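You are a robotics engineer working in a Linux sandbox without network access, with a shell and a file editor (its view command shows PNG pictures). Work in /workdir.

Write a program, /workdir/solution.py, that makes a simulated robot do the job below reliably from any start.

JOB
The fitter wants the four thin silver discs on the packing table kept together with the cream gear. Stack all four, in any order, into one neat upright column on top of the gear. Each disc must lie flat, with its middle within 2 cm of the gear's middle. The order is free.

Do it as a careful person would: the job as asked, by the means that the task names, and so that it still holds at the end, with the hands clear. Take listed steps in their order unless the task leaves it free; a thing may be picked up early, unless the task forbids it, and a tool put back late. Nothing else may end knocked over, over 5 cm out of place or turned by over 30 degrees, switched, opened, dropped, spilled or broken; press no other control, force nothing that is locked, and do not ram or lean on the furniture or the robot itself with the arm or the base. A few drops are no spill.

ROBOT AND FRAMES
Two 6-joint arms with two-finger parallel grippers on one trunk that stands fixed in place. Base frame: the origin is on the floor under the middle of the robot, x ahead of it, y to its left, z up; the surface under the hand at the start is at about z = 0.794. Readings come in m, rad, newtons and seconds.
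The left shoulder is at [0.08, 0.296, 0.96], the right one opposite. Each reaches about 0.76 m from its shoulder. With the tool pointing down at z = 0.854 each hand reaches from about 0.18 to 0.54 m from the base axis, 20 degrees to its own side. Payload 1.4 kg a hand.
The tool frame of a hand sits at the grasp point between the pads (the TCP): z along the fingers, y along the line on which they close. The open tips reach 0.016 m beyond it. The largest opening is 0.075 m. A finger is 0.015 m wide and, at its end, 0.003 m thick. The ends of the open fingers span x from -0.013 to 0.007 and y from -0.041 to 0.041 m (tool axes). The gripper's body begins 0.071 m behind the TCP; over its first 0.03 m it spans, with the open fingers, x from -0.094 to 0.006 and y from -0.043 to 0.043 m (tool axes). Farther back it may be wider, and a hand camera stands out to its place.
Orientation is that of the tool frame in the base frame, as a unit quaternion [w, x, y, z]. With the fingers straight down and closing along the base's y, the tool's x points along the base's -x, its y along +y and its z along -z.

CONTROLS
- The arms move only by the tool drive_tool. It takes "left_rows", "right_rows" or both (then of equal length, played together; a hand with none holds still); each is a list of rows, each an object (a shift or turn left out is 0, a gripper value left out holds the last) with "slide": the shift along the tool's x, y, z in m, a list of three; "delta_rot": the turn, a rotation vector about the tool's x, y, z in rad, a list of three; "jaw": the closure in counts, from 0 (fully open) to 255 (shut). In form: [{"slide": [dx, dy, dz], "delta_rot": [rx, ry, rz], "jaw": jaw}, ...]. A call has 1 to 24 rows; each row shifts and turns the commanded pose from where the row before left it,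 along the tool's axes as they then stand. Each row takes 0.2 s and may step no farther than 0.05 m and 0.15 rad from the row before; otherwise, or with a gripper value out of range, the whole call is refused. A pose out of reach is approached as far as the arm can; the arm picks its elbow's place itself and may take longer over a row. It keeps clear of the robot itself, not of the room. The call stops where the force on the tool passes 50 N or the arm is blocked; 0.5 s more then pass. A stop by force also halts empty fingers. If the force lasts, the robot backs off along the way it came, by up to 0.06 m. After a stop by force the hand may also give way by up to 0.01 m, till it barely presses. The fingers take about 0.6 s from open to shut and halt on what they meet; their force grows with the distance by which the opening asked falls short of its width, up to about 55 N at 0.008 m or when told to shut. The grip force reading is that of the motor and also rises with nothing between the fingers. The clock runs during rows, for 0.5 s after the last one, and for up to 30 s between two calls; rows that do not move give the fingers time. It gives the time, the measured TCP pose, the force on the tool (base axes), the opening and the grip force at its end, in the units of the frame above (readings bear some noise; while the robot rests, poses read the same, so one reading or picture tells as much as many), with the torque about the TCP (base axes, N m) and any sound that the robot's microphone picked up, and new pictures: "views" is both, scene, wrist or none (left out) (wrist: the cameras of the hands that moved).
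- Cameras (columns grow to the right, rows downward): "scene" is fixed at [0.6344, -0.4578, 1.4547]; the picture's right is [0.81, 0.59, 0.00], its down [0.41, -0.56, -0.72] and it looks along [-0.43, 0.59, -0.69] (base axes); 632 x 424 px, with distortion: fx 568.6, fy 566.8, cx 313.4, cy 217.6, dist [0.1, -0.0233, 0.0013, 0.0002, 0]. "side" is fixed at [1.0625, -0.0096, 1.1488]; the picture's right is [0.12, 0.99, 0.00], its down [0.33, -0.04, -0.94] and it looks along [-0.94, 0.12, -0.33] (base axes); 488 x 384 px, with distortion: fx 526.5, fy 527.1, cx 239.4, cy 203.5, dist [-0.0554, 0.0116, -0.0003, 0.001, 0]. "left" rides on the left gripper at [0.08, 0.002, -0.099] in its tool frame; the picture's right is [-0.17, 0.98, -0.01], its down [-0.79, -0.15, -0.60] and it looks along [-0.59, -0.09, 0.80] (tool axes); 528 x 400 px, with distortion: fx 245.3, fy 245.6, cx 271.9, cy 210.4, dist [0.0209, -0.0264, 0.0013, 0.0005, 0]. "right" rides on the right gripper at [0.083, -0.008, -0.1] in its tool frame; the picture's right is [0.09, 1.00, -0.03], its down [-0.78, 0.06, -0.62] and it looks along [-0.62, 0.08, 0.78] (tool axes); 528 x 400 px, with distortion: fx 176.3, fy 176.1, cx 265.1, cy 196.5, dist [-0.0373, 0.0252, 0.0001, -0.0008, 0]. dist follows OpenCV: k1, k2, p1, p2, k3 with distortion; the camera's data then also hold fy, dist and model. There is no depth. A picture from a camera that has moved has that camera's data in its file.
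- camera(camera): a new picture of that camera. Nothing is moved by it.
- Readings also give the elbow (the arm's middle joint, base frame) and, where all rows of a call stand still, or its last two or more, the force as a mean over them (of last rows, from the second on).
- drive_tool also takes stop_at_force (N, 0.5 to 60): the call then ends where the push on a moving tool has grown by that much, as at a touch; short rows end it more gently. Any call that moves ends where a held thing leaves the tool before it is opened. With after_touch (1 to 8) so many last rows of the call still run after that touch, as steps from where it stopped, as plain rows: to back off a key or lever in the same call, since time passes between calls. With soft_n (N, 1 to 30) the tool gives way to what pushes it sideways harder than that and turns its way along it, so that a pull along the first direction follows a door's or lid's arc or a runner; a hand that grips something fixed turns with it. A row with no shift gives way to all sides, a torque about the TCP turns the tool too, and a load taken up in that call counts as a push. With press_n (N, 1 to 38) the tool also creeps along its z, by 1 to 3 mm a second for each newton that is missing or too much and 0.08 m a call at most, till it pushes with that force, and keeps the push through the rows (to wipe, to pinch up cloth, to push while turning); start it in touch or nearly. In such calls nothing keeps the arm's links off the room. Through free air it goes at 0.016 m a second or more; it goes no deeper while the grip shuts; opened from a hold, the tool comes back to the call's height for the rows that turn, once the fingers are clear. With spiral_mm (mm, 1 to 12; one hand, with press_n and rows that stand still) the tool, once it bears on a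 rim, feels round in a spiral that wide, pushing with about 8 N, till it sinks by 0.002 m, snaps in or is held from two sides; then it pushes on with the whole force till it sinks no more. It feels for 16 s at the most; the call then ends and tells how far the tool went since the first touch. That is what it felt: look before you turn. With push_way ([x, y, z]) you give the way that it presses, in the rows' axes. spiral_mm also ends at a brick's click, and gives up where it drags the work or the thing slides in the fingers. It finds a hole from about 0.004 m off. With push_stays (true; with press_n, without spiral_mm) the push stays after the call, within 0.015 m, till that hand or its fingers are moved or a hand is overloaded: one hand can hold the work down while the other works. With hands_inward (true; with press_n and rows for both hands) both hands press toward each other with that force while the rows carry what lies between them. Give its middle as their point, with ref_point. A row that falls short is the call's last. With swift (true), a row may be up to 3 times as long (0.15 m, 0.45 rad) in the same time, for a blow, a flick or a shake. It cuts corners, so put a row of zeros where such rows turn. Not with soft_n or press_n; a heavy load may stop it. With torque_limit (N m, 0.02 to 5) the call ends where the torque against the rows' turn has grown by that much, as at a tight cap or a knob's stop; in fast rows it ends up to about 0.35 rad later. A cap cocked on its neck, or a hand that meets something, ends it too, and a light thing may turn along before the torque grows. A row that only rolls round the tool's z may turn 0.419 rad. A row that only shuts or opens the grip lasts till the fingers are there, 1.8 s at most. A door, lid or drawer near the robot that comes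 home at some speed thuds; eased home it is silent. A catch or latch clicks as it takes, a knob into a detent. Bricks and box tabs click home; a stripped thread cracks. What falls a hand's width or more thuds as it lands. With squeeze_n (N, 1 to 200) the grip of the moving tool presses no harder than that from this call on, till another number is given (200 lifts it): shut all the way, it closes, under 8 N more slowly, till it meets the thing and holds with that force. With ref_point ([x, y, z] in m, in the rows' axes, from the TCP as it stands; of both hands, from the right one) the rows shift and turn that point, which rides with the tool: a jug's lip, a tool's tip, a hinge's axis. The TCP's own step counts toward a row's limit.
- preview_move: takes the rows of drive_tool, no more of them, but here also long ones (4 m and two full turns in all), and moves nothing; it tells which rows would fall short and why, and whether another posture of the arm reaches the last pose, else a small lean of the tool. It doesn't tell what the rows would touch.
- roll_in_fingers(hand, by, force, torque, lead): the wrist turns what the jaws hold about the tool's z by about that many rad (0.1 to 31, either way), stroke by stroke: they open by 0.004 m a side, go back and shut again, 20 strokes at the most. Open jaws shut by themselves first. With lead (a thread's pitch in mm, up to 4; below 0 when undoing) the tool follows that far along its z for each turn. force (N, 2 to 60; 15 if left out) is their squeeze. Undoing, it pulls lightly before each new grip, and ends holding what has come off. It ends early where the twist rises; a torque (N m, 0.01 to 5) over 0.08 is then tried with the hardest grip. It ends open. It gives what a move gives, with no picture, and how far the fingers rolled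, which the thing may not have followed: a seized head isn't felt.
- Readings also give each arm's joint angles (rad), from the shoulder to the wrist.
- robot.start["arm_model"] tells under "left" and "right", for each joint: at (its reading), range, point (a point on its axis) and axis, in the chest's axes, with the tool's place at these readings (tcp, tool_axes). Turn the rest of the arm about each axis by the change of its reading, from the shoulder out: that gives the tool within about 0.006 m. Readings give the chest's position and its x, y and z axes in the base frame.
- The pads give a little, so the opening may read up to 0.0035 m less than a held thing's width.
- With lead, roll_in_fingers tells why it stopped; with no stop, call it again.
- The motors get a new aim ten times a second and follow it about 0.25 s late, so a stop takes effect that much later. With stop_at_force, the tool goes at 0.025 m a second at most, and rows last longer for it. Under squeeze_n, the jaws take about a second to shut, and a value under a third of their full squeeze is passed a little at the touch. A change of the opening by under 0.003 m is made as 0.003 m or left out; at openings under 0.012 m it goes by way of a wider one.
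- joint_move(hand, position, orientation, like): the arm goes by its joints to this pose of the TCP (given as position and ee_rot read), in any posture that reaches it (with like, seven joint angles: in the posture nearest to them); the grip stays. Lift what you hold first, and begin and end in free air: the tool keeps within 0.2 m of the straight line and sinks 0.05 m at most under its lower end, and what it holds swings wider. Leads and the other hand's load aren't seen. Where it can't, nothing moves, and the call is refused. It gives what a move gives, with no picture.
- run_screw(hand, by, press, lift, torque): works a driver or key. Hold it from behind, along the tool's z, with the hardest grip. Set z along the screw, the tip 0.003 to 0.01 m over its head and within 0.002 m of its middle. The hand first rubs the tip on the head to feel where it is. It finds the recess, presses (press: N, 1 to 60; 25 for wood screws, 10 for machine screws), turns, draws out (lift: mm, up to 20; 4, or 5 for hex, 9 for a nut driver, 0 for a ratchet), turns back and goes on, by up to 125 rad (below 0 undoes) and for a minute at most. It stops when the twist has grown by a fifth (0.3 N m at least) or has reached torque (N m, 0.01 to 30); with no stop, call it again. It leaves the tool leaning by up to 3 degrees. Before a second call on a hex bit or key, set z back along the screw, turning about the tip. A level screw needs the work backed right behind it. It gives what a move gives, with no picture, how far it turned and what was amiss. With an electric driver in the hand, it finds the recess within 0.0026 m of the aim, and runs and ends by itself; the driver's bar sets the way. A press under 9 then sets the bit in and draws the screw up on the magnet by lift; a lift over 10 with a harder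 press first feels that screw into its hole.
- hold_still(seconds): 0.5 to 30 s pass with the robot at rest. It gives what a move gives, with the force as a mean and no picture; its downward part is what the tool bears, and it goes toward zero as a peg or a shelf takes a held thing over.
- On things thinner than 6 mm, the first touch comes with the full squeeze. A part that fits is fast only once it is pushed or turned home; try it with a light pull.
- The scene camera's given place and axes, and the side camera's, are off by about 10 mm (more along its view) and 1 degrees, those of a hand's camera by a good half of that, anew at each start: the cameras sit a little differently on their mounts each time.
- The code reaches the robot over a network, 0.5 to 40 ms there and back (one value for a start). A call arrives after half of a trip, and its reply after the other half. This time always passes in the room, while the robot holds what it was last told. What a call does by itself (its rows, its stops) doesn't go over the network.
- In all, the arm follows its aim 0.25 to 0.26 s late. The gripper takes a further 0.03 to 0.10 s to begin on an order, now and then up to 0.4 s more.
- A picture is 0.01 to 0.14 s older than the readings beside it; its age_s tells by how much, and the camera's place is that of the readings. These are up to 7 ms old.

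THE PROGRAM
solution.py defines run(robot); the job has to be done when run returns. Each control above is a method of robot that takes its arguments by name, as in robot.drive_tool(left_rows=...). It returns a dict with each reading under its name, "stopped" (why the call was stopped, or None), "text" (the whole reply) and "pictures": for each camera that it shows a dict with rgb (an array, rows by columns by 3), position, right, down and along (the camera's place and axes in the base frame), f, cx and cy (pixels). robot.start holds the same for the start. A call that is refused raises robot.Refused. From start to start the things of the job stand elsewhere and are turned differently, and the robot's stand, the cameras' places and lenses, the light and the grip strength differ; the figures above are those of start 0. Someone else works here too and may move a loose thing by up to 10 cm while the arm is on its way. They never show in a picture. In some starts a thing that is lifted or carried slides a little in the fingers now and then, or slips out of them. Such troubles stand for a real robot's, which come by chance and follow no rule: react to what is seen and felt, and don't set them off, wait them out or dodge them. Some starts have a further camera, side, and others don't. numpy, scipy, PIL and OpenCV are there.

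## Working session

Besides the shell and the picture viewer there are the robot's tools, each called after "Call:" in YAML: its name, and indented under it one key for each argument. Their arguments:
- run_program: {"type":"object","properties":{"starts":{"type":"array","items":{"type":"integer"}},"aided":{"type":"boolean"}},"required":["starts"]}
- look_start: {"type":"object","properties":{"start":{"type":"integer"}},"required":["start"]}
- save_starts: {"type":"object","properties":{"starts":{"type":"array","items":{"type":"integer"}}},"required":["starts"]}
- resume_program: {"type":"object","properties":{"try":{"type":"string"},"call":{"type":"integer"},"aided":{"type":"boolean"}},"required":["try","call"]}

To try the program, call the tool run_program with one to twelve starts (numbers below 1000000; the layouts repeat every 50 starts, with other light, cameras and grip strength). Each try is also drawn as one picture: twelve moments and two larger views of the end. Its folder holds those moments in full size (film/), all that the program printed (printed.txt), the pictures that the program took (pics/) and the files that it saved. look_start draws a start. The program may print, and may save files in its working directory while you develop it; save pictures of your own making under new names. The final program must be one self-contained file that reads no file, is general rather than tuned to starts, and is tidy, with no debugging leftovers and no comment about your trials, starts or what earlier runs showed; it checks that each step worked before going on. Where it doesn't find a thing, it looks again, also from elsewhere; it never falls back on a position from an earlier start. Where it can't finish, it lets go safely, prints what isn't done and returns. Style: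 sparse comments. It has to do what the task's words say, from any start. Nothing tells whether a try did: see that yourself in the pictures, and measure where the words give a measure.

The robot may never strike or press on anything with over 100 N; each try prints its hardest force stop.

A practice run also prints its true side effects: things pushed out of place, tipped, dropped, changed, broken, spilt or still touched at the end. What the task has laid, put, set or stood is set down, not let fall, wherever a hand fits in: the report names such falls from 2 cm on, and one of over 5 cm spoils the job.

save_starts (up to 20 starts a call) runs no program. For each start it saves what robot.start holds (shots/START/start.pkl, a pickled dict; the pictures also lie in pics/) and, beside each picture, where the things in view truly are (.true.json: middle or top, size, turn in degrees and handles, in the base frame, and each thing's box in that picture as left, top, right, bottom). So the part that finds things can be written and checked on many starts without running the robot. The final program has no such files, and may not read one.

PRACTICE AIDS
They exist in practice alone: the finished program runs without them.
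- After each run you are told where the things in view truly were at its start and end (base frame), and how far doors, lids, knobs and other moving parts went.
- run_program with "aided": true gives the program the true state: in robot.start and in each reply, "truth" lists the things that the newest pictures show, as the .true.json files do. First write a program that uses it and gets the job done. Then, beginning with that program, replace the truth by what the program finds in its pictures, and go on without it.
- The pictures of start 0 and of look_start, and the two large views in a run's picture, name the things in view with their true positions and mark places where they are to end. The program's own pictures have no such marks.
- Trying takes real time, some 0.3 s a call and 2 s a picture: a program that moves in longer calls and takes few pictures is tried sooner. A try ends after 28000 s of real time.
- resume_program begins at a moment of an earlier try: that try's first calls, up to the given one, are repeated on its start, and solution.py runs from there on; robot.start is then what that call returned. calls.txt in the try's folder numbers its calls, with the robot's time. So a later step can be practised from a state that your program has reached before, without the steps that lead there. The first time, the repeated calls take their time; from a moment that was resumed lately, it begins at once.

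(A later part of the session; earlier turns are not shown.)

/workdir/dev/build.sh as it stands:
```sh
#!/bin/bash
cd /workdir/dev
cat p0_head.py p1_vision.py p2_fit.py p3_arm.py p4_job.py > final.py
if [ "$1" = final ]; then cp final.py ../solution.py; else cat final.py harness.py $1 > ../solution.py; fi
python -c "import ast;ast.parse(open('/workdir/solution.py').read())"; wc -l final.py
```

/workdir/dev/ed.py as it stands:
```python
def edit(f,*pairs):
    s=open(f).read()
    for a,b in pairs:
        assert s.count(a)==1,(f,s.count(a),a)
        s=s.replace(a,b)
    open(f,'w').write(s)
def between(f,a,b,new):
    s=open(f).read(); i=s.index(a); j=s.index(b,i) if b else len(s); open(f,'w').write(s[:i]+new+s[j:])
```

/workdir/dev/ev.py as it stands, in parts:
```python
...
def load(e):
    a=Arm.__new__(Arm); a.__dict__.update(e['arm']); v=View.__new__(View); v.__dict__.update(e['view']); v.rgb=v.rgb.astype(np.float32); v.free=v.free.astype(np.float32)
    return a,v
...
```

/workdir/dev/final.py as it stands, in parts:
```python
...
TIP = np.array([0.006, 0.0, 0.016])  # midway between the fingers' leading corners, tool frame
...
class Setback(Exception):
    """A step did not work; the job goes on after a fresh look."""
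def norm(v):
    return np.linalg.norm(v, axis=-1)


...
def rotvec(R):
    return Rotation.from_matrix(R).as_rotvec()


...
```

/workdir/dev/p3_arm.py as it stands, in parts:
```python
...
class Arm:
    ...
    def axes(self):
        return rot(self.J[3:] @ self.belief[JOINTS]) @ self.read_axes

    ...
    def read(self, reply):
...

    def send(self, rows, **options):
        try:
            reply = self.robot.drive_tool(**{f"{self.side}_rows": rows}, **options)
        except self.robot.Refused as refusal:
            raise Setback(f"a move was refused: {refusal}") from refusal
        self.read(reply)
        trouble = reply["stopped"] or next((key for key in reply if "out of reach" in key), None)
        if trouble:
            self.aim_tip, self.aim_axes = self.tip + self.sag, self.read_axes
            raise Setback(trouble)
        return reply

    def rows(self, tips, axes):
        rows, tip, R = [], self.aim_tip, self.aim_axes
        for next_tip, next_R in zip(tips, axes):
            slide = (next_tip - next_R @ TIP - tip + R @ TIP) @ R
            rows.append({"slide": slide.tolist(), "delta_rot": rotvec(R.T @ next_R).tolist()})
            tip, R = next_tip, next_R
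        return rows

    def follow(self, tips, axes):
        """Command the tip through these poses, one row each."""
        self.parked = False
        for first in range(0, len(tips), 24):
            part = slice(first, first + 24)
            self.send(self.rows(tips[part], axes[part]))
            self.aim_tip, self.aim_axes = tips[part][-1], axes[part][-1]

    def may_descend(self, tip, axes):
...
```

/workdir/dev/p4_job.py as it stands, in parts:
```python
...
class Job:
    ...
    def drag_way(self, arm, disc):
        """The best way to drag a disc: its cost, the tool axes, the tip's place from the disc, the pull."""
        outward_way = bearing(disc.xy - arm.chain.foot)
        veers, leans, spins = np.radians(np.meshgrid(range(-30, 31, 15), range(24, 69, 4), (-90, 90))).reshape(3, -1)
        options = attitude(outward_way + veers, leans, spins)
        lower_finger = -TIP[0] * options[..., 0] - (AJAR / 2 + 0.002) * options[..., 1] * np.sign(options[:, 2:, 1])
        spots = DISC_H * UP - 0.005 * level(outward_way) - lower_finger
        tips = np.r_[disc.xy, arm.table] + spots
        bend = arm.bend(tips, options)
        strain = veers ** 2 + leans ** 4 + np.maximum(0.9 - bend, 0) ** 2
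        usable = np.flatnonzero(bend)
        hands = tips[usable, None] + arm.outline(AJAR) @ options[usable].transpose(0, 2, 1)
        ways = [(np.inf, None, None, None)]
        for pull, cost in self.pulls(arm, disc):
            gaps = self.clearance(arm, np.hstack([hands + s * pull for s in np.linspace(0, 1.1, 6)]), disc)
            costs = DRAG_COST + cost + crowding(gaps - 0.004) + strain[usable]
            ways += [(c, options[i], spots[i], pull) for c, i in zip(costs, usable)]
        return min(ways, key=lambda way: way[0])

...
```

```bash
cd /workdir/dev; grep -E "\]  drag|NOTE|lowered|pic tip" ../runs/022_start2/dev.txt | cut -c1-220 | head -60; python dr.py ../runs/022_start2; python - <<'E'
import pickle,numpy as np
s,c=pickle.load(open('/workdir/runs/022_start2/log.pkl','rb'))
for i,(n,k,r) in enumerate(c):
    if any('out of reach' in x for x in r): print(i+1,r['left_joint angles'],r['left_position'])
E
```

```text
[ 10  197.7]  drag  left disc(0.759,0.021 s0.58 d0.01) 
[ 13  207.1]    pic tip [0.7249 0.0498 0.9032] aim-tip [  1.5   1.2 -18.9] [0.777, 0.027, 0.8] 0
[ 16  210.2]    pic tip [0.7795 0.0339 0.8485] aim-tip [ -1.2   2.8 -22.5] [0.777, 0.027, 0.8] 0
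[ 17  211.1]    NOTE {'left hand out of reach, approached as far as the arm can': 'row 1 (row 1: the arm is stretched; short by 0.004 m and 0.0 rad)'}
[ 21  215.2]    NOTE {'left hand out of reach, approached as far as the arm can': 'row 1 (row 1: the arm is stretched; short by 0.008 m and 0.0 rad)'}
[ 27  225.9]  drag  left disc(0.773,0.022 s0.53 d0.01) 
[ 30  235.5]    pic tip [0.7349 0.054  0.8956] aim-tip [  3.7   2.7 -29.6] [0.777, 0.027, 0.8] 0
[ 33  238.4]    pic tip [0.7848 0.0314 0.8595] aim-tip [ -1.    1.3 -36.7] [0.777, 0.027, 0.8] 0
[ 34  239.3]    NOTE {'left hand out of reach, approached as far as the arm can': 'row 1 (row 1: the arm is stretched; short by 0.008 m and 0.0 rad)'}
[ 38  243.4]    NOTE {'left hand out of reach, approached as far as the arm can': 'row 2 (row 2: the arm is stretched; short by 0.011 m and 0.0 rad)'}
[ 43  253.6]  drag  left disc(0.766,0.024 s0.46 d0.01) 
[ 46  262.7]    pic tip [0.7189 0.0269 0.8948] aim-tip [  3.5  -0.1 -42.3] [0.777, 0.027, 0.8] 0
[ 49  265.7]    pic tip [0.7702 0.0132 0.8668] aim-tip [ -0.1   5.7 -50. ] [0.777, 0.027, 0.8] 0
[ 51  267.6]    pic tip [0.774  0.0178 0.8455] aim-tip [  0.1   4.6 -49. ] [0.777, 0.027, 0.8] 0
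[ 52  268.5]      NOTE {'left hand out of reach, approached as far as the arm can': 'row 1 (row 1: the arm is stretched; short by 0.004 m and 0.0 rad)'}
[ 57  274.3]    NOTE {'left hand out of reach, approached as far as the arm can': 'row 1 (row 1: the arm is stretched; short by 0.011 m and 0.0 rad)'}
[ 71  302.4]  drag  left disc(0.772,0.023 s0.56 d0.01) 
[ 74  311.8]    pic tip [0.7337 0.0543 0.9085] aim-tip [  3.7   2.9 -56.5] [0.776, 0.027, 0.8] 0
[ 77  314.8]    pic tip [0.7769 0.027  0.8654] aim-tip [  0.7   1.  -60.2] [0.776, 0.027, 0.8] 0
[ 79  316.5]    pic tip [0.7758 0.0254 0.8496] aim-tip [  0.6   0.5 -59.5] [0.776, 0.027, 0.8] 0
[ 84  320.5]      NOTE {'left hand out of reach, approached as far as the arm can': 'row 1 (row 1: the arm is stretched; short by 0.004 m and 0.0 rad)'}
[ 89  326.2]    NOTE {'left hand out of reach, approached as far as the arm can': 'row 1 (row 1: the arm is stretched; short by 0.008 m and 0.0 rad)'}
[ 95  336.9]  drag  left disc(0.757,0.030 s0.53 d0.01) 
[ 98  346.1]    pic tip [0.7216 0.0612 0.9041] aim-tip [  4.5   3.  -72. ] [0.771, 0.03, 0.8] 0
[100  348.3]    NOTE {'left hand out of reach, approached as far as the arm can': 'row 2 (row 2: the arm is stretched; short by 0.006 m and 0.0 rad)'}
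[104  352.2]    NOTE {'left hand out of reach, approached as far as the arm can': 'row 2 (row 2: the arm is stretched; short by 0.007 m and 0.0 rad)'}
[110  362.5]  drag  left disc(0.769,0.022 s0.53 d0.01) 
[113  372.0]    pic tip [0.7209 0.0257 0.905 ] aim-tip [  3.7   1.8 -86.4] [0.771, 0.03, 0.8] 0
[116  375.1]    pic tip [0.757  0.0153 0.8574] aim-tip [  1.9   6.8 -91.4] [0.771, 0.03, 0.8] 0
[118  376.9]    pic tip [0.7635 0.0206 0.8429] aim-tip [  0.9   6.3 -91.3] [0.771, 0.03, 0.8] 0
[127  383.6]    lowered {'to_touch': True} True tip-goal [ 4.6 -2.3  1.6] h 19.1 elbow 0.62 
[156  423.3]      lowered {'to_touch': True} True tip-goal [ 0.5 -1.6 -0.6] h -0.6 elbow 1.03 
[170  438.9]    lowered {'to_touch': False} False tip-goal [-0.2  1.6 -0.2] h 40.2 elbow 1.59 ('TRUEHOVER', [0.0, 2.0, 0.7], 3)
2_start2 left 127 reach 0.767 lean 66 f [-15.6, 6.1, 4.8] | tip 8 dz -3.5 disc 2 fz 1 | tip 96 dz -4.4 disc 90 fz 2 | tip 121 dz -5.1 disc 115 fz 2 | tip 118 dz -2.3 disc 117 fz -2 final disc 117
17 [0.353, 1.52, 0.0, 0.309, 0.26, 1.293, -1.756] [0.7656, 0.0362, 0.8536]
21 [0.351, 1.484, 0.0, 0.271, 0.351, 1.293, -1.754] [0.7631, 0.038, 0.8788]
34 [0.354, 1.517, 0.0, 0.312, 0.22, 1.299, -1.733] [0.7692, 0.035, 0.8624]
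38 [0.353, 1.466, 0.0, 0.3, 0.307, 1.297, -1.731] [0.7657, 0.0367, 0.8862]
52 [0.361, 1.529, 0.0, 0.312, 0.232, 1.772, 1.693] [0.7616, 0.025, 0.8494]
57 [0.361, 1.491, 0.0, 0.246, 0.367, 1.772, 1.693] [0.7572, 0.0264, 0.8793]
84 [0.382, 1.553, 0.0, 0.314, 0.169, 1.358, -1.702] [0.7661, 0.024, 0.8453]
89 [0.382, 1.475, 0.0, 0.269, 0.325, 1.358, -1.7] [0.7613, 0.026, 0.8897]
100 [0.384, 1.421, 0.0, 0.351, 0.377, 1.391, -1.728] [0.7533, 0.0342, 0.8812]
104 [0.384, 1.419, 0.0, 0.318, 0.436, 1.389, -1.728] [0.7498, 0.0356, 0.8858]
```

```bash
cd /workdir/dev && python - <<'E'
from ed import *
between('p3_arm.py','    def send(','    def rows(','''    def send(self, rows, **options):
        try:
            reply = self.robot.drive_tool(**{f"{self.side}_rows": rows}, **options)
        except self.robot.Refused as refusal:
            raise Setback(f"a move was refused: {refusal}") from refusal
        self.read(reply)
        if reply["stopped"]:
            self.give_up_aim(reply["stopped"])
        return reply

    def give_up_aim(self, why):
        self.aim_tip, self.aim_axes, self.sag = self.tip, self.read_axes, np.zeros(3)
        raise Setback(why)

''')
edit('p3_arm.py',('''            self.send(self.rows(tips[part], axes[part]))
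            self.aim_tip, self.aim_axes = tips[part][-1], axes[part][-1]
''','''            reply = self.send(self.rows(tips[part], axes[part]))
            self.aim_tip, self.aim_axes = tips[part][-1], axes[part][-1]
            miss = np.r_[self.aim_tip - self.sag - self.tip, 0.2 * rotvec(self.aim_axes.T @ self.read_axes)]
            if norm(miss) > 0.03 and any("out of reach" in key for key in reply):
                self.give_up_aim("a pose was out of reach")
'''))
E
./build.sh hook_resume.py
```

```text
1141 final.py
```

Call:
resume_program:
  try: "017_start2"
  call: 147
  aided: true

```text
start 2: the program ran to its end; ended at 361 s after 128 calls; force stops 0; side effects: none; picture: runs/023_start2/film.png
truly, at the start (base frame, m): tension disc middle [0.522, 0.163, 0.8], turned 86.0 degrees; nylon change gear middle [0.467, -0.074, 0.809], turned -58.0 degrees; tension disc middle [0.352, -0.308, 0.8], turned -106.0 degrees; tension disc middle [0.697, 0.042, 0.8], turned 159.0 degrees; tension disc middle [0.524, -0.32, 0.8], turned 166.0 degrees; wax ring middle [0.627, -0.102, 0.817], turned -97.0 degrees
truly, at the end (base frame, m): tension disc middle [0.471, -0.077, 0.832], turned 61.0 degrees; nylon change gear middle [0.467, -0.074, 0.809], turned -58.0 degrees; tension disc middle [0.465, -0.074, 0.822], turned -74.0 degrees; tension disc middle [0.469, -0.074, 0.837], turned 135.0 degrees; tension disc middle [0.465, -0.075, 0.827], turned -160.0 degrees
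Looking again: a pose was out of reach.
Looking again: a pose was out of reach.
Done: 4 discs lie on the gear, at most 2 mm off its middle.
```

```bash
cd /workdir/dev; grep -E "\]  drag|NOTE|lowered|pic tip|SETB" ../runs/023_start2/dev.txt | cut -c1-320 | head -60; python dr.py ../runs/023_start2; python - <<'E'
import pickle,numpy as np
s,c=pickle.load(open('/workdir/runs/023_start2/log.pkl','rb'))
for i,(n,k,r) in enumerate(c):
    if any('out of reach' in x for x in r): print(i+1,len(k['left_rows']),r['left_joint angles'],r['left_position'],r['t']-c[i-1][2]['t'])
E
```

```text
[ 10  197.8]  drag  left disc(0.771,0.015 s0.58 d0.01) 
[ 13  207.1]    pic tip [0.7352 0.0437 0.9052] aim-tip [  2.4   1.8 -17.6] [0.777, 0.027, 0.8] 0
[ 16  210.2]    pic tip [0.7796 0.0328 0.8543] aim-tip [ -0.9   2.8 -22.9] [0.777, 0.027, 0.8] 0
[ 18  212.0]    pic tip [0.781  0.03   0.8368] aim-tip [ -1.7   2.5 -22.1] [0.777, 0.027, 0.8] 0
[ 23  215.8]    lowered {'to_touch': True} True tip-goal [ 5.6  0.1 13.7] h 31.7 elbow 0.37 
[ 32  237.5]  drag  left disc(0.750,0.041 s0.52 d0.01) 
[ 35  247.0]    pic tip [0.7166 0.0703 0.8921] aim-tip [  0.7   2.2 -16.5] [0.758, 0.035, 0.8] 0
[ 37  249.1]    NOTE {'left hand out of reach, approached as far as the arm can': 'row 1 (row 1: the arm is stretched; short by 0.009 m and 0.017 rad)'}
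[ 38  249.8]    pic tip [0.7605 0.0479 0.8665] aim-tip [ -0.9  -7.8 -34.1] [0.758, 0.035, 0.8] 0
[ 39  250.7]    NOTE {'left hand out of reach, approached as far as the arm can': 'row 1 (row 1: the arm is stretched; short by 0.006 m and 0.0 rad)'}
[ 39  250.7]    SETBACK a pose was out of reach
[ 42  253.6]    NOTE {'left hand out of reach, approached as far as the arm can': 'row 2 (row 2: the arm is stretched; short by 0.012 m and 0.0 rad)'}
[ 42  253.6]    SETBACK a pose was out of reach
[ 45  256.0]    NOTE {'left hand out of reach, approached as far as the arm can': 'row 1 (row 1: the arm is stretched; short by 0.007 m and 0.0 rad)'}
[ 50  265.4]  drag  left disc(0.766,0.031 s0.54 d0.01) 
[ 54  275.7]    pic tip [0.7309 0.0624 0.8975] aim-tip [2.7 2.6 1.6] [0.758, 0.035, 0.8] 0
[ 57  278.8]    pic tip [0.7587 0.0359 0.8582] aim-tip [-0.5  1.  -1.5] [0.758, 0.035, 0.8] 0
[ 59  280.6]    pic tip [0.755  0.0324 0.8465] aim-tip [-0.3  2.6 -3.9] [0.758, 0.035, 0.8] 0
[ 69  287.9]    lowered {'to_touch': True} True tip-goal [ 5.3 -2.1 -1.4] h 15.6 elbow 0.69 
[ 98  326.6]      lowered {'to_touch': True} True tip-goal [ 0.7 -0.2 -0.8] h -0.8 elbow 1.04 
[113  342.7]    lowered {'to_touch': False} False tip-goal [0.2 0.8 0.2] h 40.2 elbow 1.51 ('TRUEHOVER', [2.0, -1.0, 1.7], 3)
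3_start2 left 23 reach 0.770 lean 69 f [-5.6, 1.8, 3.5] | tip 12 dz -9.7 disc 0 fz 1 | tip 98 dz -9.8 disc 24 fz 4 | tip 122 dz -7.8 disc 24 fz 4 | tip 122 dz -14.3 disc 24 fz -5 final disc 24
3_start2 left 69 reach 0.753 lean 61 f [-12.5, 4.3, 3.6] | tip 5 dz -0.6 disc 0 fz -0 | tip 93 dz -1.9 disc 88 fz 2 | tip 120 dz -2.5 disc 115 fz 3 | tip 121 dz -1.0 disc 121 fz -3 final disc 121
37 2 [0.347, 1.429, 0.0, 0.283, 0.532, 1.319, -1.791] [0.7467, 0.0511, 0.8761] 0.6999999999999886
39 4 [0.351, 1.436, 0.0, 0.276, 0.534, 1.319, -1.789] [0.7461, 0.0494, 0.8743] 0.8999999999999773
42 3 [0.351, 1.426, 0.0, 0.295, 0.543, 1.319, -1.789] [0.7434, 0.0502, 0.8712] 0.9000000000000057
45 2 [0.351, 1.438, 0.0, 0.227, 0.611, 1.319, -1.787] [0.7403, 0.0509, 0.8796] 0.6999999999999886
```

```bash
cd /workdir/dev && python - <<'E'
from ed import *
edit('p4_job.py',("leans ** 4 + np.maximum(0.9 - bend, 0) ** 2","leans ** 4 + 4 * np.maximum(0.85 - bend, 0) ** 2"),("range(24, 69, 4)","range(24, 67, 3)"))
E
./build.sh
```

```text
1141 final.py
```

Call:
run_program:
  starts: [20,21,23,24,25,26,27,28,29,30,32,33]
  aided: true

```text
start 20: the program ran to its end; ended at 312 s after 278 calls; force stops 0; side effects: none; picture: runs/024_start20/film.png
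truly, at the start (base frame, m): tension disc middle [0.295, 0.018, 0.799], turned -27.0 degrees; nylon change gear middle [0.465, -0.084, 0.808], turned -122.0 degrees; tension disc middle [0.332, -0.233, 0.799], turned 18.0 degrees; tension disc middle [0.569, 0.084, 0.799], turned -3.0 degrees; tension disc middle [0.628, -0.288, 0.799], turned -154.0 degrees; wax ring middle [0.589, -0.082, 0.818], turned -90.0 degrees
truly, at the end (base frame, m): tension disc middle [0.462, -0.09, 0.826], turned -53.0 degrees; nylon change gear middle [0.465, -0.084, 0.808], turned -122.0 degrees; tension disc middle [0.464, -0.082, 0.822], turned 32.0 degrees; tension disc middle [0.464, -0.086, 0.836], turned -17.0 degrees; tension disc middle [0.471, -0.081, 0.831], turned -121.0 degrees; wax ring middle [0.589, -0.082, 0.818], turned -90.0 degrees
Looking again: stopped in row 5 (left hand): the held thing left the tool; the commanded pose is now the measured one.
Done: 4 discs lie on the gear, at most 6 mm off its middle.

start 21: the program ran to its end; ended at 206 s after 188 calls; force stops 0; side effects: none; picture: runs/024_start21/film.png
truly, at the start (base frame, m): tension disc middle [0.318, 0.156, 0.792], turned -176.0 degrees; nylon change gear middle [0.37, 0.049, 0.801], turned 22.0 degrees; tension disc middle [0.39, -0.145, 0.792], turned 49.0 degrees; tension disc middle [0.535, 0.124, 0.792], turned 129.0 degrees; tension disc middle [0.402, -0.223, 0.792], turned -43.0 degrees; wax ring middle [0.486, 0.014, 0.797], turned -88.0 degrees
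truly, at the end (base frame, m): tension disc middle [0.37, 0.049, 0.814], turned -128.0 degrees; nylon change gear middle [0.37, 0.049, 0.801], turned 22.0 degrees; tension disc middle [0.369, 0.05, 0.824], turned 75.0 degrees; tension disc middle [0.369, 0.051, 0.829], turned 111.0 degrees; tension disc middle [0.371, 0.051, 0.819], turned -11.0 degrees; wax ring middle [0.486, 0.014, 0.797], turned -88.0 degrees
Looking again: the disc is no longer where it was.
Done: 4 discs lie on the gear, at most 2 mm off its middle.

start 23: the program ran to its end; ended at 201 s after 177 calls; force stops 0; side effects: none; picture: runs/024_start23/film.png
truly, at the start (base frame, m): tension disc middle [0.451, 0.191, 0.796], turned -131.0 degrees; nylon change gear middle [0.416, -0.02, 0.805], turned -18.0 degrees; tension disc middle [0.392, -0.148, 0.796], turned -164.0 degrees; tension disc middle [0.549, 0.144, 0.796], turned -6.0 degrees; tension disc middle [0.585, -0.127, 0.796], turned -100.0 degrees; wax ring middle [0.577, 0.011, 0.802], turned 95.0 degrees
truly, at the end (base frame, m): tension disc middle [0.415, -0.019, 0.823], turned -161.0 degrees; nylon change gear middle [0.416, -0.02, 0.805], turned -18.0 degrees; tension disc middle [0.416, -0.019, 0.818], turned -149.0 degrees; tension disc middle [0.417, -0.02, 0.828], turned -30.0 degrees; tension disc middle [0.416, -0.021, 0.833], turned -81.0 degrees
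Done: 4 discs lie on the gear, at most 2 mm off its middle.

start 24: the program ran to its end; ended at 185 s after 175 calls; force stops 0; side effects: none; picture: runs/024_start24/film.png
truly, at the start (base frame, m): tension disc middle [0.35, 0.216, 0.802], turned -20.0 degrees; nylon change gear middle [0.466, 0.174, 0.811], turned -161.0 degrees; tension disc middle [0.486, 0.083, 0.802], turned -98.0 degrees; tension disc middle [0.525, 0.256, 0.802], turned 114.0 degrees; tension disc middle [0.55, -0.051, 0.802], turned 16.0 degrees; wax ring middle [0.607, 0.171, 0.808], turned -85.0 degrees
truly, at the end (base frame, m): tension disc middle [0.465, 0.173, 0.824], turned -23.0 degrees; nylon change gear middle [0.466, 0.174, 0.811], turned -161.0 degrees; tension disc middle [0.465, 0.175, 0.834], turned -88.0 degrees; tension disc middle [0.464, 0.173, 0.829], turned 103.0 degrees; tension disc middle [0.461, 0.175, 0.839], turned 36.0 degrees; wax ring middle [0.607, 0.171, 0.808], turned -85.0 degrees
Done: 4 discs lie on the gear, at most 4 mm off its middle.

start 25: the program ran to its end; ended at 251 s after 215 calls; force stops 0; side effects: none; picture: runs/024_start25/film.png
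truly, at the start (base frame, m): tension disc middle [0.327, 0.105, 0.797], turned 125.0 degrees; nylon change gear middle [0.352, 0.021, 0.805], turned 43.0 degrees; tension disc middle [0.351, -0.098, 0.797], turned -125.0 degrees; tension disc middle [0.51, 0.248, 0.797], turned 32.0 degrees; tension disc middle [0.619, -0.19, 0.797], turned -91.0 degrees; wax ring middle [0.616, 0.006, 0.802], turned -89.0 degrees
truly, at the end (base frame, m): tension disc middle [0.35, 0.019, 0.824], turned 116.0 degrees; nylon change gear middle [0.352, 0.021, 0.805], turned 43.0 degrees; tension disc middle [0.351, 0.021, 0.819], turned -109.0 degrees; tension disc middle [0.352, 0.021, 0.829], turned -6.0 degrees; tension disc middle [0.354, 0.022, 0.834], turned -42.0 degrees
Looking again: the disc is no longer where it was.
Done: 4 discs lie on the gear, at most 3 mm off its middle.

start 26: the program ran to its end; ended at 206 s after 189 calls; force stops 0; side effects: none; picture: runs/024_start26/film.png
truly, at the start (base frame, m): tension disc middle [0.175, 0.745, 0.788], turned 128.0 degrees; nylon change gear middle [0.356, 0.693, 0.796], turned -177.0 degrees; tension disc middle [0.399, 0.535, 0.788], turned 142.0 degrees; tension disc middle [0.229, 0.814, 0.788], turned -148.0 degrees; tension disc middle [0.552, 0.609, 0.788], turned 19.0 degrees; wax ring middle [0.471, 0.739, 0.793], turned -42.0 degrees
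truly, at the end (base frame, m): tension disc middle [0.354, 0.692, 0.815], turned 106.0 degrees; nylon change gear middle [0.356, 0.693, 0.796], turned -177.0 degrees; tension disc middle [0.357, 0.694, 0.81], turned 161.0 degrees; tension disc middle [0.359, 0.695, 0.82], turned -160.0 degrees; tension disc middle [0.357, 0.696, 0.825], turned 41.0 degrees
Looking again: the disc is no longer where it was.
Done: 4 discs lie on the gear, at most 4 mm off its middle.

start 27: the program ran to its end; ended at 185 s after 173 calls; force stops 0; side effects: none; picture: runs/024_start27/film.png
truly, at the start (base frame, m): tension disc middle [0.356, 0.086, 0.794], turned 80.0 degrees; nylon change gear middle [0.462, -0.053, 0.802], turned 149.0 degrees; tension disc middle [0.526, -0.223, 0.794], turned 25.0 degrees; tension disc middle [0.627, 0.251, 0.794], turned -18.0 degrees; tension disc middle [0.581, -0.025, 0.794], turned 20.0 degrees; wax ring middle [0.646, 0.04, 0.8], turned -85.0 degrees
truly, at the end (base frame, m): tension disc middle [0.46, -0.053, 0.821], turned 61.0 degrees; nylon change gear middle [0.462, -0.053, 0.802], turned 149.0 degrees; tension disc middle [0.462, -0.053, 0.816], turned 48.0 degrees; tension disc middle [0.463, -0.054, 0.831], turned -54.0 degrees; tension disc middle [0.461, -0.053, 0.826], turned 33.0 degrees
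Done: 4 discs lie on the gear, at most 3 mm off its middle.

start 28: the program ran to its end; ended at 190 s after 171 calls; force stops 0; side effects: none; picture: runs/024_start28/film.png
truly, at the start (base frame, m): tension disc middle [0.187, -0.612, 0.787], turned -140.0 degrees; nylon change gear middle [0.185, -0.738, 0.795], turned 64.0 degrees; tension disc middle [0.056, -0.532, 0.787], turned 90.0 degrees; tension disc middle [0.342, -0.836, 0.787], turned 25.0 degrees; tension disc middle [0.079, -0.907, 0.787], turned -2.0 degrees; wax ring middle [0.157, -0.841, 0.792], turned -175.0 degrees
truly, at the end (base frame, m): tension disc middle [0.184, -0.737, 0.814], turned -146.0 degrees; nylon change gear middle [0.185, -0.738, 0.795], turned 64.0 degrees; tension disc middle [0.184, -0.734, 0.809], turned 98.0 degrees; tension disc middle [0.185, -0.739, 0.819], turned 13.0 degrees; tension disc middle [0.182, -0.732, 0.824], turned -11.0 degrees
Done: 4 discs lie on the gear, at most 4 mm off its middle.

start 29: the program ran to its end; ended at 207 s after 182 calls; force stops 0; side effects: none; picture: runs/024_start29/film.png
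truly, at the start (base frame, m): tension disc middle [0.383, 0.258, 0.79], turned 159.0 degrees; nylon change gear middle [0.433, 0.0, 0.799], turned -175.0 degrees; tension disc middle [0.343, -0.155, 0.79], turned -114.0 degrees; tension disc middle [0.452, 0.173, 0.79], turned 59.0 degrees; tension disc middle [0.534, -0.179, 0.79], turned -59.0 degrees; wax ring middle [0.501, 0.05, 0.796], turned -87.0 degrees
truly, at the end (base frame, m): tension disc middle [0.43, -0.003, 0.813], turned 128.0 degrees; nylon change gear middle [0.433, 0.0, 0.799], turned -175.0 degrees; tension disc middle [0.433, -0.001, 0.817], turned -92.0 degrees; tension disc middle [0.433, 0.0, 0.822], turned 40.0 degrees; tension disc middle [0.433, 0.001, 0.827], turned -36.0 degrees; wax ring middle [0.501, 0.05, 0.796], turned -87.0 degrees
Looking again: the disc is no longer where it was.
Done: 4 discs lie on the gear, at most 3 mm off its middle.

start 30: the program ran to its end; ended at 196 s after 179 calls; force stops 0; side effects: none; picture: runs/024_start30/film.png
truly, at the start (base frame, m): tension disc middle [0.477, 0.026, 0.794], turned -86.0 degrees; nylon change gear middle [0.3, -0.154, 0.802], turned -7.0 degrees; tension disc middle [0.446, -0.263, 0.794], turned 55.0 degrees; tension disc middle [0.521, -0.042, 0.794], turned 23.0 degrees; tension disc middle [0.428, -0.363, 0.794], turned -30.0 degrees; wax ring middle [0.583, -0.155, 0.799], turned -88.0 degrees
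truly, at the end (base frame, m): tension disc middle [0.303, -0.157, 0.831], turned -122.0 degrees; nylon change gear middle [0.301, -0.154, 0.802], turned -7.0 degrees; tension disc middle [0.299, -0.154, 0.816], turned 82.0 degrees; tension disc middle [0.298, -0.157, 0.826], turned 32.0 degrees; tension disc middle [0.299, -0.154, 0.821], turned 14.0 degrees; wax ring middle [0.583, -0.155, 0.799], turned -88.0 degrees
Looking again: the gear is no longer where it was.
Done: 4 discs lie on the gear, at most 3 mm off its middle.

start 32: the program ran to its end; ended at 202 s after 184 calls; force stops 0; side effects: none; picture: runs/024_start32/film.png
truly, at the start (base frame, m): tension disc middle [0.351, -0.549, 0.785], turned 121.0 degrees; nylon change gear middle [0.308, -0.681, 0.794], turned -176.0 degrees; tension disc middle [0.195, -0.678, 0.785], turned -84.0 degrees; tension disc middle [0.538, -0.653, 0.785], turned 56.0 degrees; tension disc middle [0.246, -0.736, 0.785], turned 120.0 degrees; wax ring middle [0.473, -0.72, 0.791], turned -140.0 degrees
truly, at the end (base frame, m): tension disc middle [0.307, -0.68, 0.807], turned 104.0 degrees; nylon change gear middle [0.308, -0.681, 0.794], turned -176.0 degrees; tension disc middle [0.307, -0.68, 0.812], turned -71.0 degrees; tension disc middle [0.307, -0.681, 0.822], turned 36.0 degrees; tension disc middle [0.307, -0.679, 0.817], turned 128.0 degrees
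Looking again: the disc is no longer where it was.
Done: 4 discs lie on the gear, at most 2 mm off its middle.

start 33: the program ran to its end; ended at 243 s after 215 calls; force stops 0; side effects: none; picture: runs/024_start33/film.png
truly, at the start (base frame, m): tension disc middle [0.279, 0.077, 0.8], turned -78.0 degrees; nylon change gear middle [0.392, 0.059, 0.809], turned -93.0 degrees; tension disc middle [0.312, -0.311, 0.8], turned 5.0 degrees; tension disc middle [0.451, -0.025, 0.8], turned -89.0 degrees; tension disc middle [0.309, -0.16, 0.8], turned 155.0 degrees; wax ring middle [0.517, -0.051, 0.819], turned 93.0 degrees
truly, at the end (base frame, m): tension disc middle [0.391, 0.062, 0.822], turned -68.0 degrees; nylon change gear middle [0.392, 0.059, 0.809], turned -93.0 degrees; tension disc middle [0.392, 0.061, 0.832], turned 46.0 degrees; tension disc middle [0.391, 0.062, 0.827], turned -86.0 degrees; tension disc middle [0.391, 0.06, 0.837], turned -171.0 degrees; wax ring middle [0.517, -0.051, 0.819], turned 93.0 degrees
Looking again: a pose was out of reach.
Looking again: the disc is no longer where it was.
Done: 4 discs lie on the gear, at most 4 mm off its middle.
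```

```bash
cd /workdir/runs; echo == 20; grep -E "\]  (drag|pick|stack|find|put_aside|recover|search)|SETBACK|TRUEHOVER|COLUMN|SLANT|grasp" 024_start20/dev.txt | cut -c1-220; echo == 30; grep -B8 -A8 -m1 "SETBACK" 024_start30/dev.txt | cut -c1-220; echo == 33; grep -B10 -A12 -m1 "SETBACK" 024_start33/dev.txt | cut -c1-300; echo; grep -c NOTE 024_*/dev.txt | tr '\n' ' '
```

```text
== 20
[  0    0.0]  find  right gear(0.478,-0.083 s1.00 d0.06) 
[  3    6.8]  find  right disc(0.351,-0.233 s0.48 d0.06) 
[  6   10.9]  pick  right disc(0.325,-0.236 s0.73 d0.01) 0 
[ 13   17.6]    grasp  right [ 0.3297 -0.233   0.7973] head13 lean12 0 {'on_table': True}
[ 30   34.7]  stack  
[ 38   42.0]    lowered {'to_touch': False} False tip-goal [-0.1  0.8  1.7] h 26.8 elbow 1.30 ('TRUEHOVER', [-2.0, 1.0, 7.7], 2)
[ 43   48.2]    COLUMN [([-1.0, 2.0, 3.0], 0)] gear [0.465, -0.084, 0.808] -> [1.2]
[ 43   48.2]  find  right disc(0.282,0.007 s0.54 d0.03) 
[ 46   53.5]  pick  right disc(0.292,0.020 s0.60 d0.01) 0 
[ 53   60.1]    grasp  right [0.2958 0.0188 0.7992] head54 lean12 0 {'on_table': True}
[ 69   76.0]  stack  
[ 77   83.2]    lowered {'to_touch': False} False tip-goal [-1.4 -0.6  0.4] h 30.6 elbow 1.29 ('TRUEHOVER', [-4.0, -3.0, 6.7], 1)
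[ 82   89.2]    COLUMN [([-1.0, 2.0, 3.0], 0), ([-3.0, -6.0, 8.0], 0)] gear [0.465, -0.084, 0.808] -> [1.2 6.3]
[ 82   89.2]  find  right disc(0.624,-0.284 s0.47 d0.03) 
[ 85   94.4]  pick  right disc(0.630,-0.290 s0.52 d0.01) 5 
[ 92  101.3]    grasp  right [ 0.627  -0.2898  0.7964] head1 lean32 5 {'on_table': True}
[109  118.1]  stack  
[119  127.2]    lowered {'to_touch': False} False tip-goal [0.5 0.4 1.2] h 35.2 elbow 1.80 ('TRUEHOVER', [6.0, 3.0, 3.7], 2)
[124  133.1]    COLUMN [([-1.0, 2.0, 3.0], 0), ([-3.0, -6.0, 7.0], 0), ([6.0, 3.0, 12.0], 0)] gear [0.465, -0.084, 0.808] -> [1.2 6.3 4.3]
[124  133.1]  find  left disc(0.582,0.083 s0.53 d0.06) 
[128  142.0]  pick  left disc(0.567,0.089 s0.54 d0.01) 5 
[135  149.7]    grasp  left [0.5658 0.0845 0.7977] head-23 lean32 5 {'on_table': True}
[152  166.5]    SETBACK stopped in row 5 (left hand): the held thing left the tool; the commanded pose is now the measured one
[152  166.5]  recover  
[156  171.8]  find  left disc(0.557,0.090 s1.00 d0.06) 
[159  175.7]  drag  left disc(0.579,0.083 s0.45 d0.01) 
[189  214.2]  find  left disc(0.554,0.086 s0.45 d0.03) 
[191  218.8]  pick  left disc(0.521,0.100 s0.61 d0.01) 2 
[198  225.4]    grasp  left [0.5217 0.1004 0.7964] head-23 lean20 2 {'on_table': True}
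[215  241.9]  put_aside  
[234  261.9]  find  right disc(0.369,-0.053 s1.00 d0.03) 
[238  271.0]  pick  right disc(0.370,-0.058 s0.65 d0.01) 0 
[245  277.4]    grasp  right [ 0.3718 -0.059   0.7982] head48 lean12 0 {'on_table': True}
[261  293.0]  stack  
[269  299.6]    lowered {'to_touch': False} False tip-goal [-1.1 -0.1 -0.4] h 39.6 elbow 1.24 ('TRUEHOVER', [-1.0, -2.0, 2.7], 0)
[273  304.2]    COLUMN [([-1.0, 2.0, 3.0], 0), ([-3.0, -6.0, 7.0], 0), ([6.0, 3.0, 12.0], 0), ([-1.0, -2.0, 17.0], 0)] gear [0.465, -0.084, 0.808] -> [1.2 6.3 4.3 4.7]
[273  304.2]  find  right gear(0.466,-0.084 s1.00 d0.03) 
[276  308.6]  search  
== 30
[ 91   98.6]    sight right disc True q0.82 tgt [ 0.5162 -0.0297  0.7998] sd [0.7 0.5 0.9] h 35.6 tgt-true [-4.8 12.3  8.8] rot [-2.2  2.2  5.9] sc [0.019 0.033] lens 7 
[ 91   98.6]    grasp  right [ 0.5162 -0.0297  0.7998] head30 lean24 3 {'on_table': True}
[ 92  100.5]      grip 0.056 -> 0.0561 tip-tgt [ 1.3  1.1 29.6]
[104  109.8]      lowered {'to_touch': True} True tip-goal [ 0.3  0.4 -0.8] h -0.8 elbow 1.31 
[106  112.4]      grip 0 -> 0.0388 tip-tgt [-4.3  3.2 -1.2]
[108  115.7]  stack  
[109  115.7]    stance head33 lean24
[111  119.2]    sight right gear False q0.43 tgt [ 0.2958 -0.1441  0.8052] sd [15.3 15.3  4.5] h 57.8 tgt-true [-4.2  9.9 14.2] rot [-2.2  2.2  5.9] sc [0.021 0.02 ] lens 7 
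[111  119.2]    SETBACK the gear is no longer where it was
[111  119.2]  recover  
[113  120.9]  find  right gear(0.296,-0.144 s1.00 d0.03) 
[116  124.9]    map [gear(0.292,-0.147 s0.49 d0.03) disc(0.411,-0.095 s0.31 d0.03) ring(0.568,-0.149 s0.70 d0.03) disc(0.469,0.047 s0.49 d0.03)]
[116  124.9]    sight right gear True q0.90 tgt [ 0.2945 -0.1445  0.8011] sd [3.4 2.9 4.6] h 140.2 tgt-true [-5.5  9.5 10.1] rot [-0.7  3.   5.8] sc [0.021 0.034] lens 7 
[116  124.9]  stack  
[117  124.9]    stance head34 lean24
[119  127.3]    sight right gear True q0.91 tgt [ 0.2936 -0.1464  0.8044] sd [2.5 1.8 3.5] h 65.5 tgt-true [-6.4  7.6 13.4] rot [-2.   1.9  5.8] sc [0.021 0.009] lens 7 
[119  127.3]    disc_near q0.57 shift [ 0.3 -0.  -0.1] slant 1.3 true tilt 1
== 33
[ 49   55.6]    map [disc(0.308,-0.163 s0.62 d0.03) disc(0.321,-0.315 s0.52 d0.03) gear(0.392,0.066 s1.00 d0.01) ring(0.515,-0.033 s0.71 d0.03) disc(0.441,-0.005 s0.71 d0.03)]
[ 49   55.6]    sight right disc True q0.81 tgt [ 0.3218 -0.3147  0.7954] sd [6.5 5.6 7. ] h 142.1 tgt-true [ 9.8 -3.7 -2.6] rot [ 0.2 -3.4  0. ] sc [0. 0.] lens 2 
[ 49   55.6]  pick  right disc(0.322,-0.315 s0.52 d0.01) 3 
[ 50   55.6]    stance head7 lean24
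[ 52   58.3]    sight right disc True q0.80 tgt [ 0.318  -0.3117  0.7968] sd [2.6 2.2 3.3] h 87.4 tgt-true [ 6.  -0.7 -1.2] rot [ 1.  -3.1  1.1] sc [-0.005  0.   ] lens 3 
[ 54   60.4]    sight right disc True q0.75 tgt [ 0.3127 -0.3095  0.7984] sd [2.  1.1 2.4] h 56.0 tgt-true [0.7 1.5 0.4] rot [ 2.5 -1.8 -0.1] sc [-0.01  0.  ] lens 4 
[ 56   62.5]    sight right disc True q0.70 tgt [ 0.311  -0.311   0.7982] sd [1.8 0.6 1.8] h 28.8 tgt-true [-1.  -0.   0.2] rot [ 1.7 -1.1  0.3] sc [-0.011  0.   ] lens 5 
[ 56   62.5]    grasp  right [ 0.311  -0.311   0.7982] head7 lean24 3 {'on_table': True}
[ 57   64.6]      grip 0.056 -> 0.0564 tip-tgt [ 2.   1.3 26.9]
[ 75   78.0]        NOTE {'right hand out of reach, approached as far as the arm can': "row 1 (row 1: the arm would meet the robot's body; short by 0.003 m and 0.0 rad)"}
[ 75   78.0]      SETBACK a pose was out of reach
[ 75   78.0]    SETBACK a pose was out of reach
[ 75   78.0]  recover  
[ 79   83.2]    grip 0.075 -> 0.0749 tip-tgt [-11.4   1.9  76.7]
[ 79   83.2]  find  left disc(0.441,-0.005 s0.71 d0.03) 
[ 83   90.8]    map [gear(0.392,0.066 s1.00 d0.01) ring(0.527,-0.048 s0.75 d0.03) disc(0.452,-0.020 s0.71 d0.03) disc(0.314,-0.162 s0.48 d0.03) disc(0.322,-0.315 s0.52 d0.01)]
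[ 83   90.8]    sight left disc True q0.88 tgt [ 0.4558 -0.0219  0.7956] sd [3.2 3.  3.1] h 144.1 tgt-true [ 4.8  3.1 -2.4] rot [-1.7 -2.5  0.6] sc [0.016 0.05 ] lens 5 
[ 83   90.8]  pick  left disc(0.456,-0.022 s0.71 d0.01) 3 
[ 84   90.8]    stance head-39 lean24
[ 86   93.6]    sight left disc True q0.86 tgt [ 0.4546 -0.0232  0.7932] sd [1.7 1.6 2. ] h 97.5 tgt-true [ 3.6  1.8 -4.8] rot [-1.5 -2.8 -1.1] sc [0.016 0.051] lens 6 
[ 88   95.9]    sight left disc True q0.88 tgt [ 0.4535 -0.0229  0.7933] sd [1.  1.  1.4] h 54.7 tgt-true [ 2.5  2.1 -4.7] rot [-1.4 -2.8 -1.2] sc [0.016 0.052] lens 7 
[ 90   98.0]    sight left disc True q0.88 tgt [ 0.4529 -0.0225  0.7934] sd [0.8 0.8 1.1] h 31.5 tgt-true [ 1.9  2.5 -4.6] rot [-1.2 -2.7 -1.3] sc [0.016 0.052] lens 7 
[ 90   98.0]    grasp  left [ 0.4529 -0.0225  0.7934] head-39 lean24 3 {'on_table': True}

024_start20/dev.txt:1 024_start21/dev.txt:0 024_start23/dev.txt:0 024_start24/dev.txt:0 024_start25/dev.txt:0 024_start26/dev.txt:0 024_start27/dev.txt:0 024_start28/dev.txt:0 024_start29/dev.txt:0 024_start30/dev.txt:0 024_start32/dev.txt:0 024_start33/dev.txt:1 
```

```bash
cd /workdir/dev; cat > tr2.py <<'E'
import pickle,numpy as np,sys
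from final import *
np.set_printoptions(precision=1,suppress=True,linewidth=250)
run,a,b,side=sys.argv[1],int(sys.argv[2]),int(sys.argv[3]),sys.argv[4]
s,c=pickle.load(open('/workdir/runs/%s/log.pkl'%run,'rb'))
for k in range(a,b):
    n,kw,r=c[k-1]
    if n!='drive_tool': continue
    w,x,y,z=r[side+'_ee_rot']; R=Rotation.from_quat([x,y,z,w]).as_matrix(); tip=np.array(r[side+'_position'])+R@TIP
    t=min([t for t in r['truth'] if 'disc' in t['name']],key=lambda t:norm(t['centre']-tip))
    print(k,'cmd',1e3*R@np.sum([x.get('slide',[0,0,0]) for x in kw[side+'_rows']],0),tip*1e3,t['centre'],t['tilt'],r[side+'_ft_force'],r[side+'_width'],'lean %.1f'%np.degrees(np.arccos(-R[2,2])))
E
python tr2.py 024_start33 56 80 right; python replay.py 024_start30
```

```text
56 cmd [0. 0. 0.] [ 313.8 -309.1  827. ] [0.312, -0.311, 0.8] 0 [0.6, -1.2, 1.2] 0.0749 lean 21.7
57 cmd [0. 0. 0.] [ 313.  -309.7  825.1] [0.312, -0.311, 0.8] 0 [0.8, -0.6, 1.5] 0.0564 lean 21.4
58 cmd [ -2.6  -0.9 -11.2] [ 311.3 -310.   814.7] [0.312, -0.311, 0.8] 0 [-0.7, -0.4, 1.9] 0.0564 lean 22.0
59 cmd [-2.  -0.7 -6.4] [ 309.4 -311.5  809.2] [0.312, -0.311, 0.8] 0 [0.6, 2.0, 2.2] 0.0564 lean 22.4
60 cmd [-1.2  0.1 -3.9] [ 307.9 -311.3  803.9] [0.312, -0.311, 0.8] 0 [4.2, 2.6, -0.4] 0.0564 lean 22.6
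61 cmd [-0.6 -0.  -3. ] [ 308.2 -310.9  802.8] [0.312, -0.311, 0.8] 0 [0.2, 0.6, 2.9] 0.0564 lean 22.7
62 cmd [-0.7 -0.2 -3. ] [ 306.6 -311.2  799.9] [0.312, -0.311, 0.8] 0 [-0.5, 0.9, 1.6] 0.0564 lean 22.6
63 cmd [-0.  -0.1 -3. ] [ 307.3 -311.3  798. ] [0.312, -0.311, 0.8] 0 [-1.4, 0.2, 4.6] 0.0564 lean 22.6
64 cmd [-0.4 -0.  -3. ] [ 307.4 -311.4  797.8] [0.312, -0.311, 0.8] 0 [-0.8, 0.5, 7.8] 0.0562 lean 22.7
65 cmd [-0.4  0.  -3. ] [ 307.4 -311.6  797.4] [0.312, -0.311, 0.8] 0 [-1.5, -0.4, 14.0] 0.0562 lean 22.8
66 cmd [ 0.  0. -3.] [ 307.5 -310.8  796.9] [0.312, -0.311, 0.8] 0 [-4.8, -1.1, 18.1] 0.0562 lean 23.0
67 cmd [ 0.  0. -3.] [ 307.6 -310.7  796.6] [0.312, -0.311, 0.8] 0 [-5.9, -1.3, 23.1] 0.0562 lean 23.1
68 cmd [-0.  0. -3.] [ 306.7 -310.3  795.1] [0.312, -0.311, 0.8] 0 [-7.2, -3.5, 28.1] 0.0562 lean 22.6
69 cmd [-0.  0. -3.] [ 305.8 -310.4  794. ] [0.312, -0.311, 0.8] 0 [-7.5, -3.7, 30.2] 0.0562 lean 22.6
70 cmd [-0.  0. -3.] [ 305.8 -310.4  793.8] [0.312, -0.311, 0.8] 0 [-9.7, -1.1, 31.8] 0.0562 lean 22.6
71 cmd [-0.  0. -3.] [ 305.9 -310.3  793.5] [0.312, -0.311, 0.8] 0 [-10.6, -2.7, 37.8] 0.0562 lean 22.6
72 cmd [-0.  0. -3.] [ 306.1 -310.3  793.5] [0.312, -0.311, 0.8] 0 [-13.0, -2.7, 41.0] 0.0562 lean 22.6
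73 cmd [-0.  0. -3.] [ 306.1 -310.3  793.6] [0.312, -0.311, 0.8] 0 [-13.6, -3.3, 41.8] 0.0562 lean 22.6
74 cmd [-0.  0. -3.] [ 306.1 -310.3  793.6] [0.312, -0.311, 0.8] 0 [-12.6, -3.0, 41.1] 0.0562 lean 22.6
75 cmd [-0.  0. -3.] [ 306.1 -310.3  793.6] [0.312, -0.311, 0.8] 0 [-12.9, -3.0, 41.4] 0.0562 lean 22.6
76 cmd [0. 0. 0.] [ 306.1 -310.3  793.6] [0.312, -0.311, 0.8] 0 [-12.9, -2.8, 41.4] 0.0562 lean 22.6
77 cmd [ 0.5  0.5 81.3] [ 301.8 -310.3  845.4] [0.312, -0.311, 0.8] 0 [0.0, -0.1, -2.9] 0.0564 lean 22.2
78 cmd [ 0.2  0.2 28.9] [ 302.3 -309.3  874.7] [0.312, -0.311, 0.8] 0 [-0.9, -1.0, -2.8] 0.0564 lean 22.2
79 cmd [0. 0. 0.] [ 301.9 -309.2  874.7] [0.312, -0.311, 0.8] 0 [0.3, -0.7, -2.0] 0.0749 lean 22.1
Looking again: the gear is no longer where it was.
Done: 4 discs lie on the gear, at most 3 mm off its middle.
48 tiles
```

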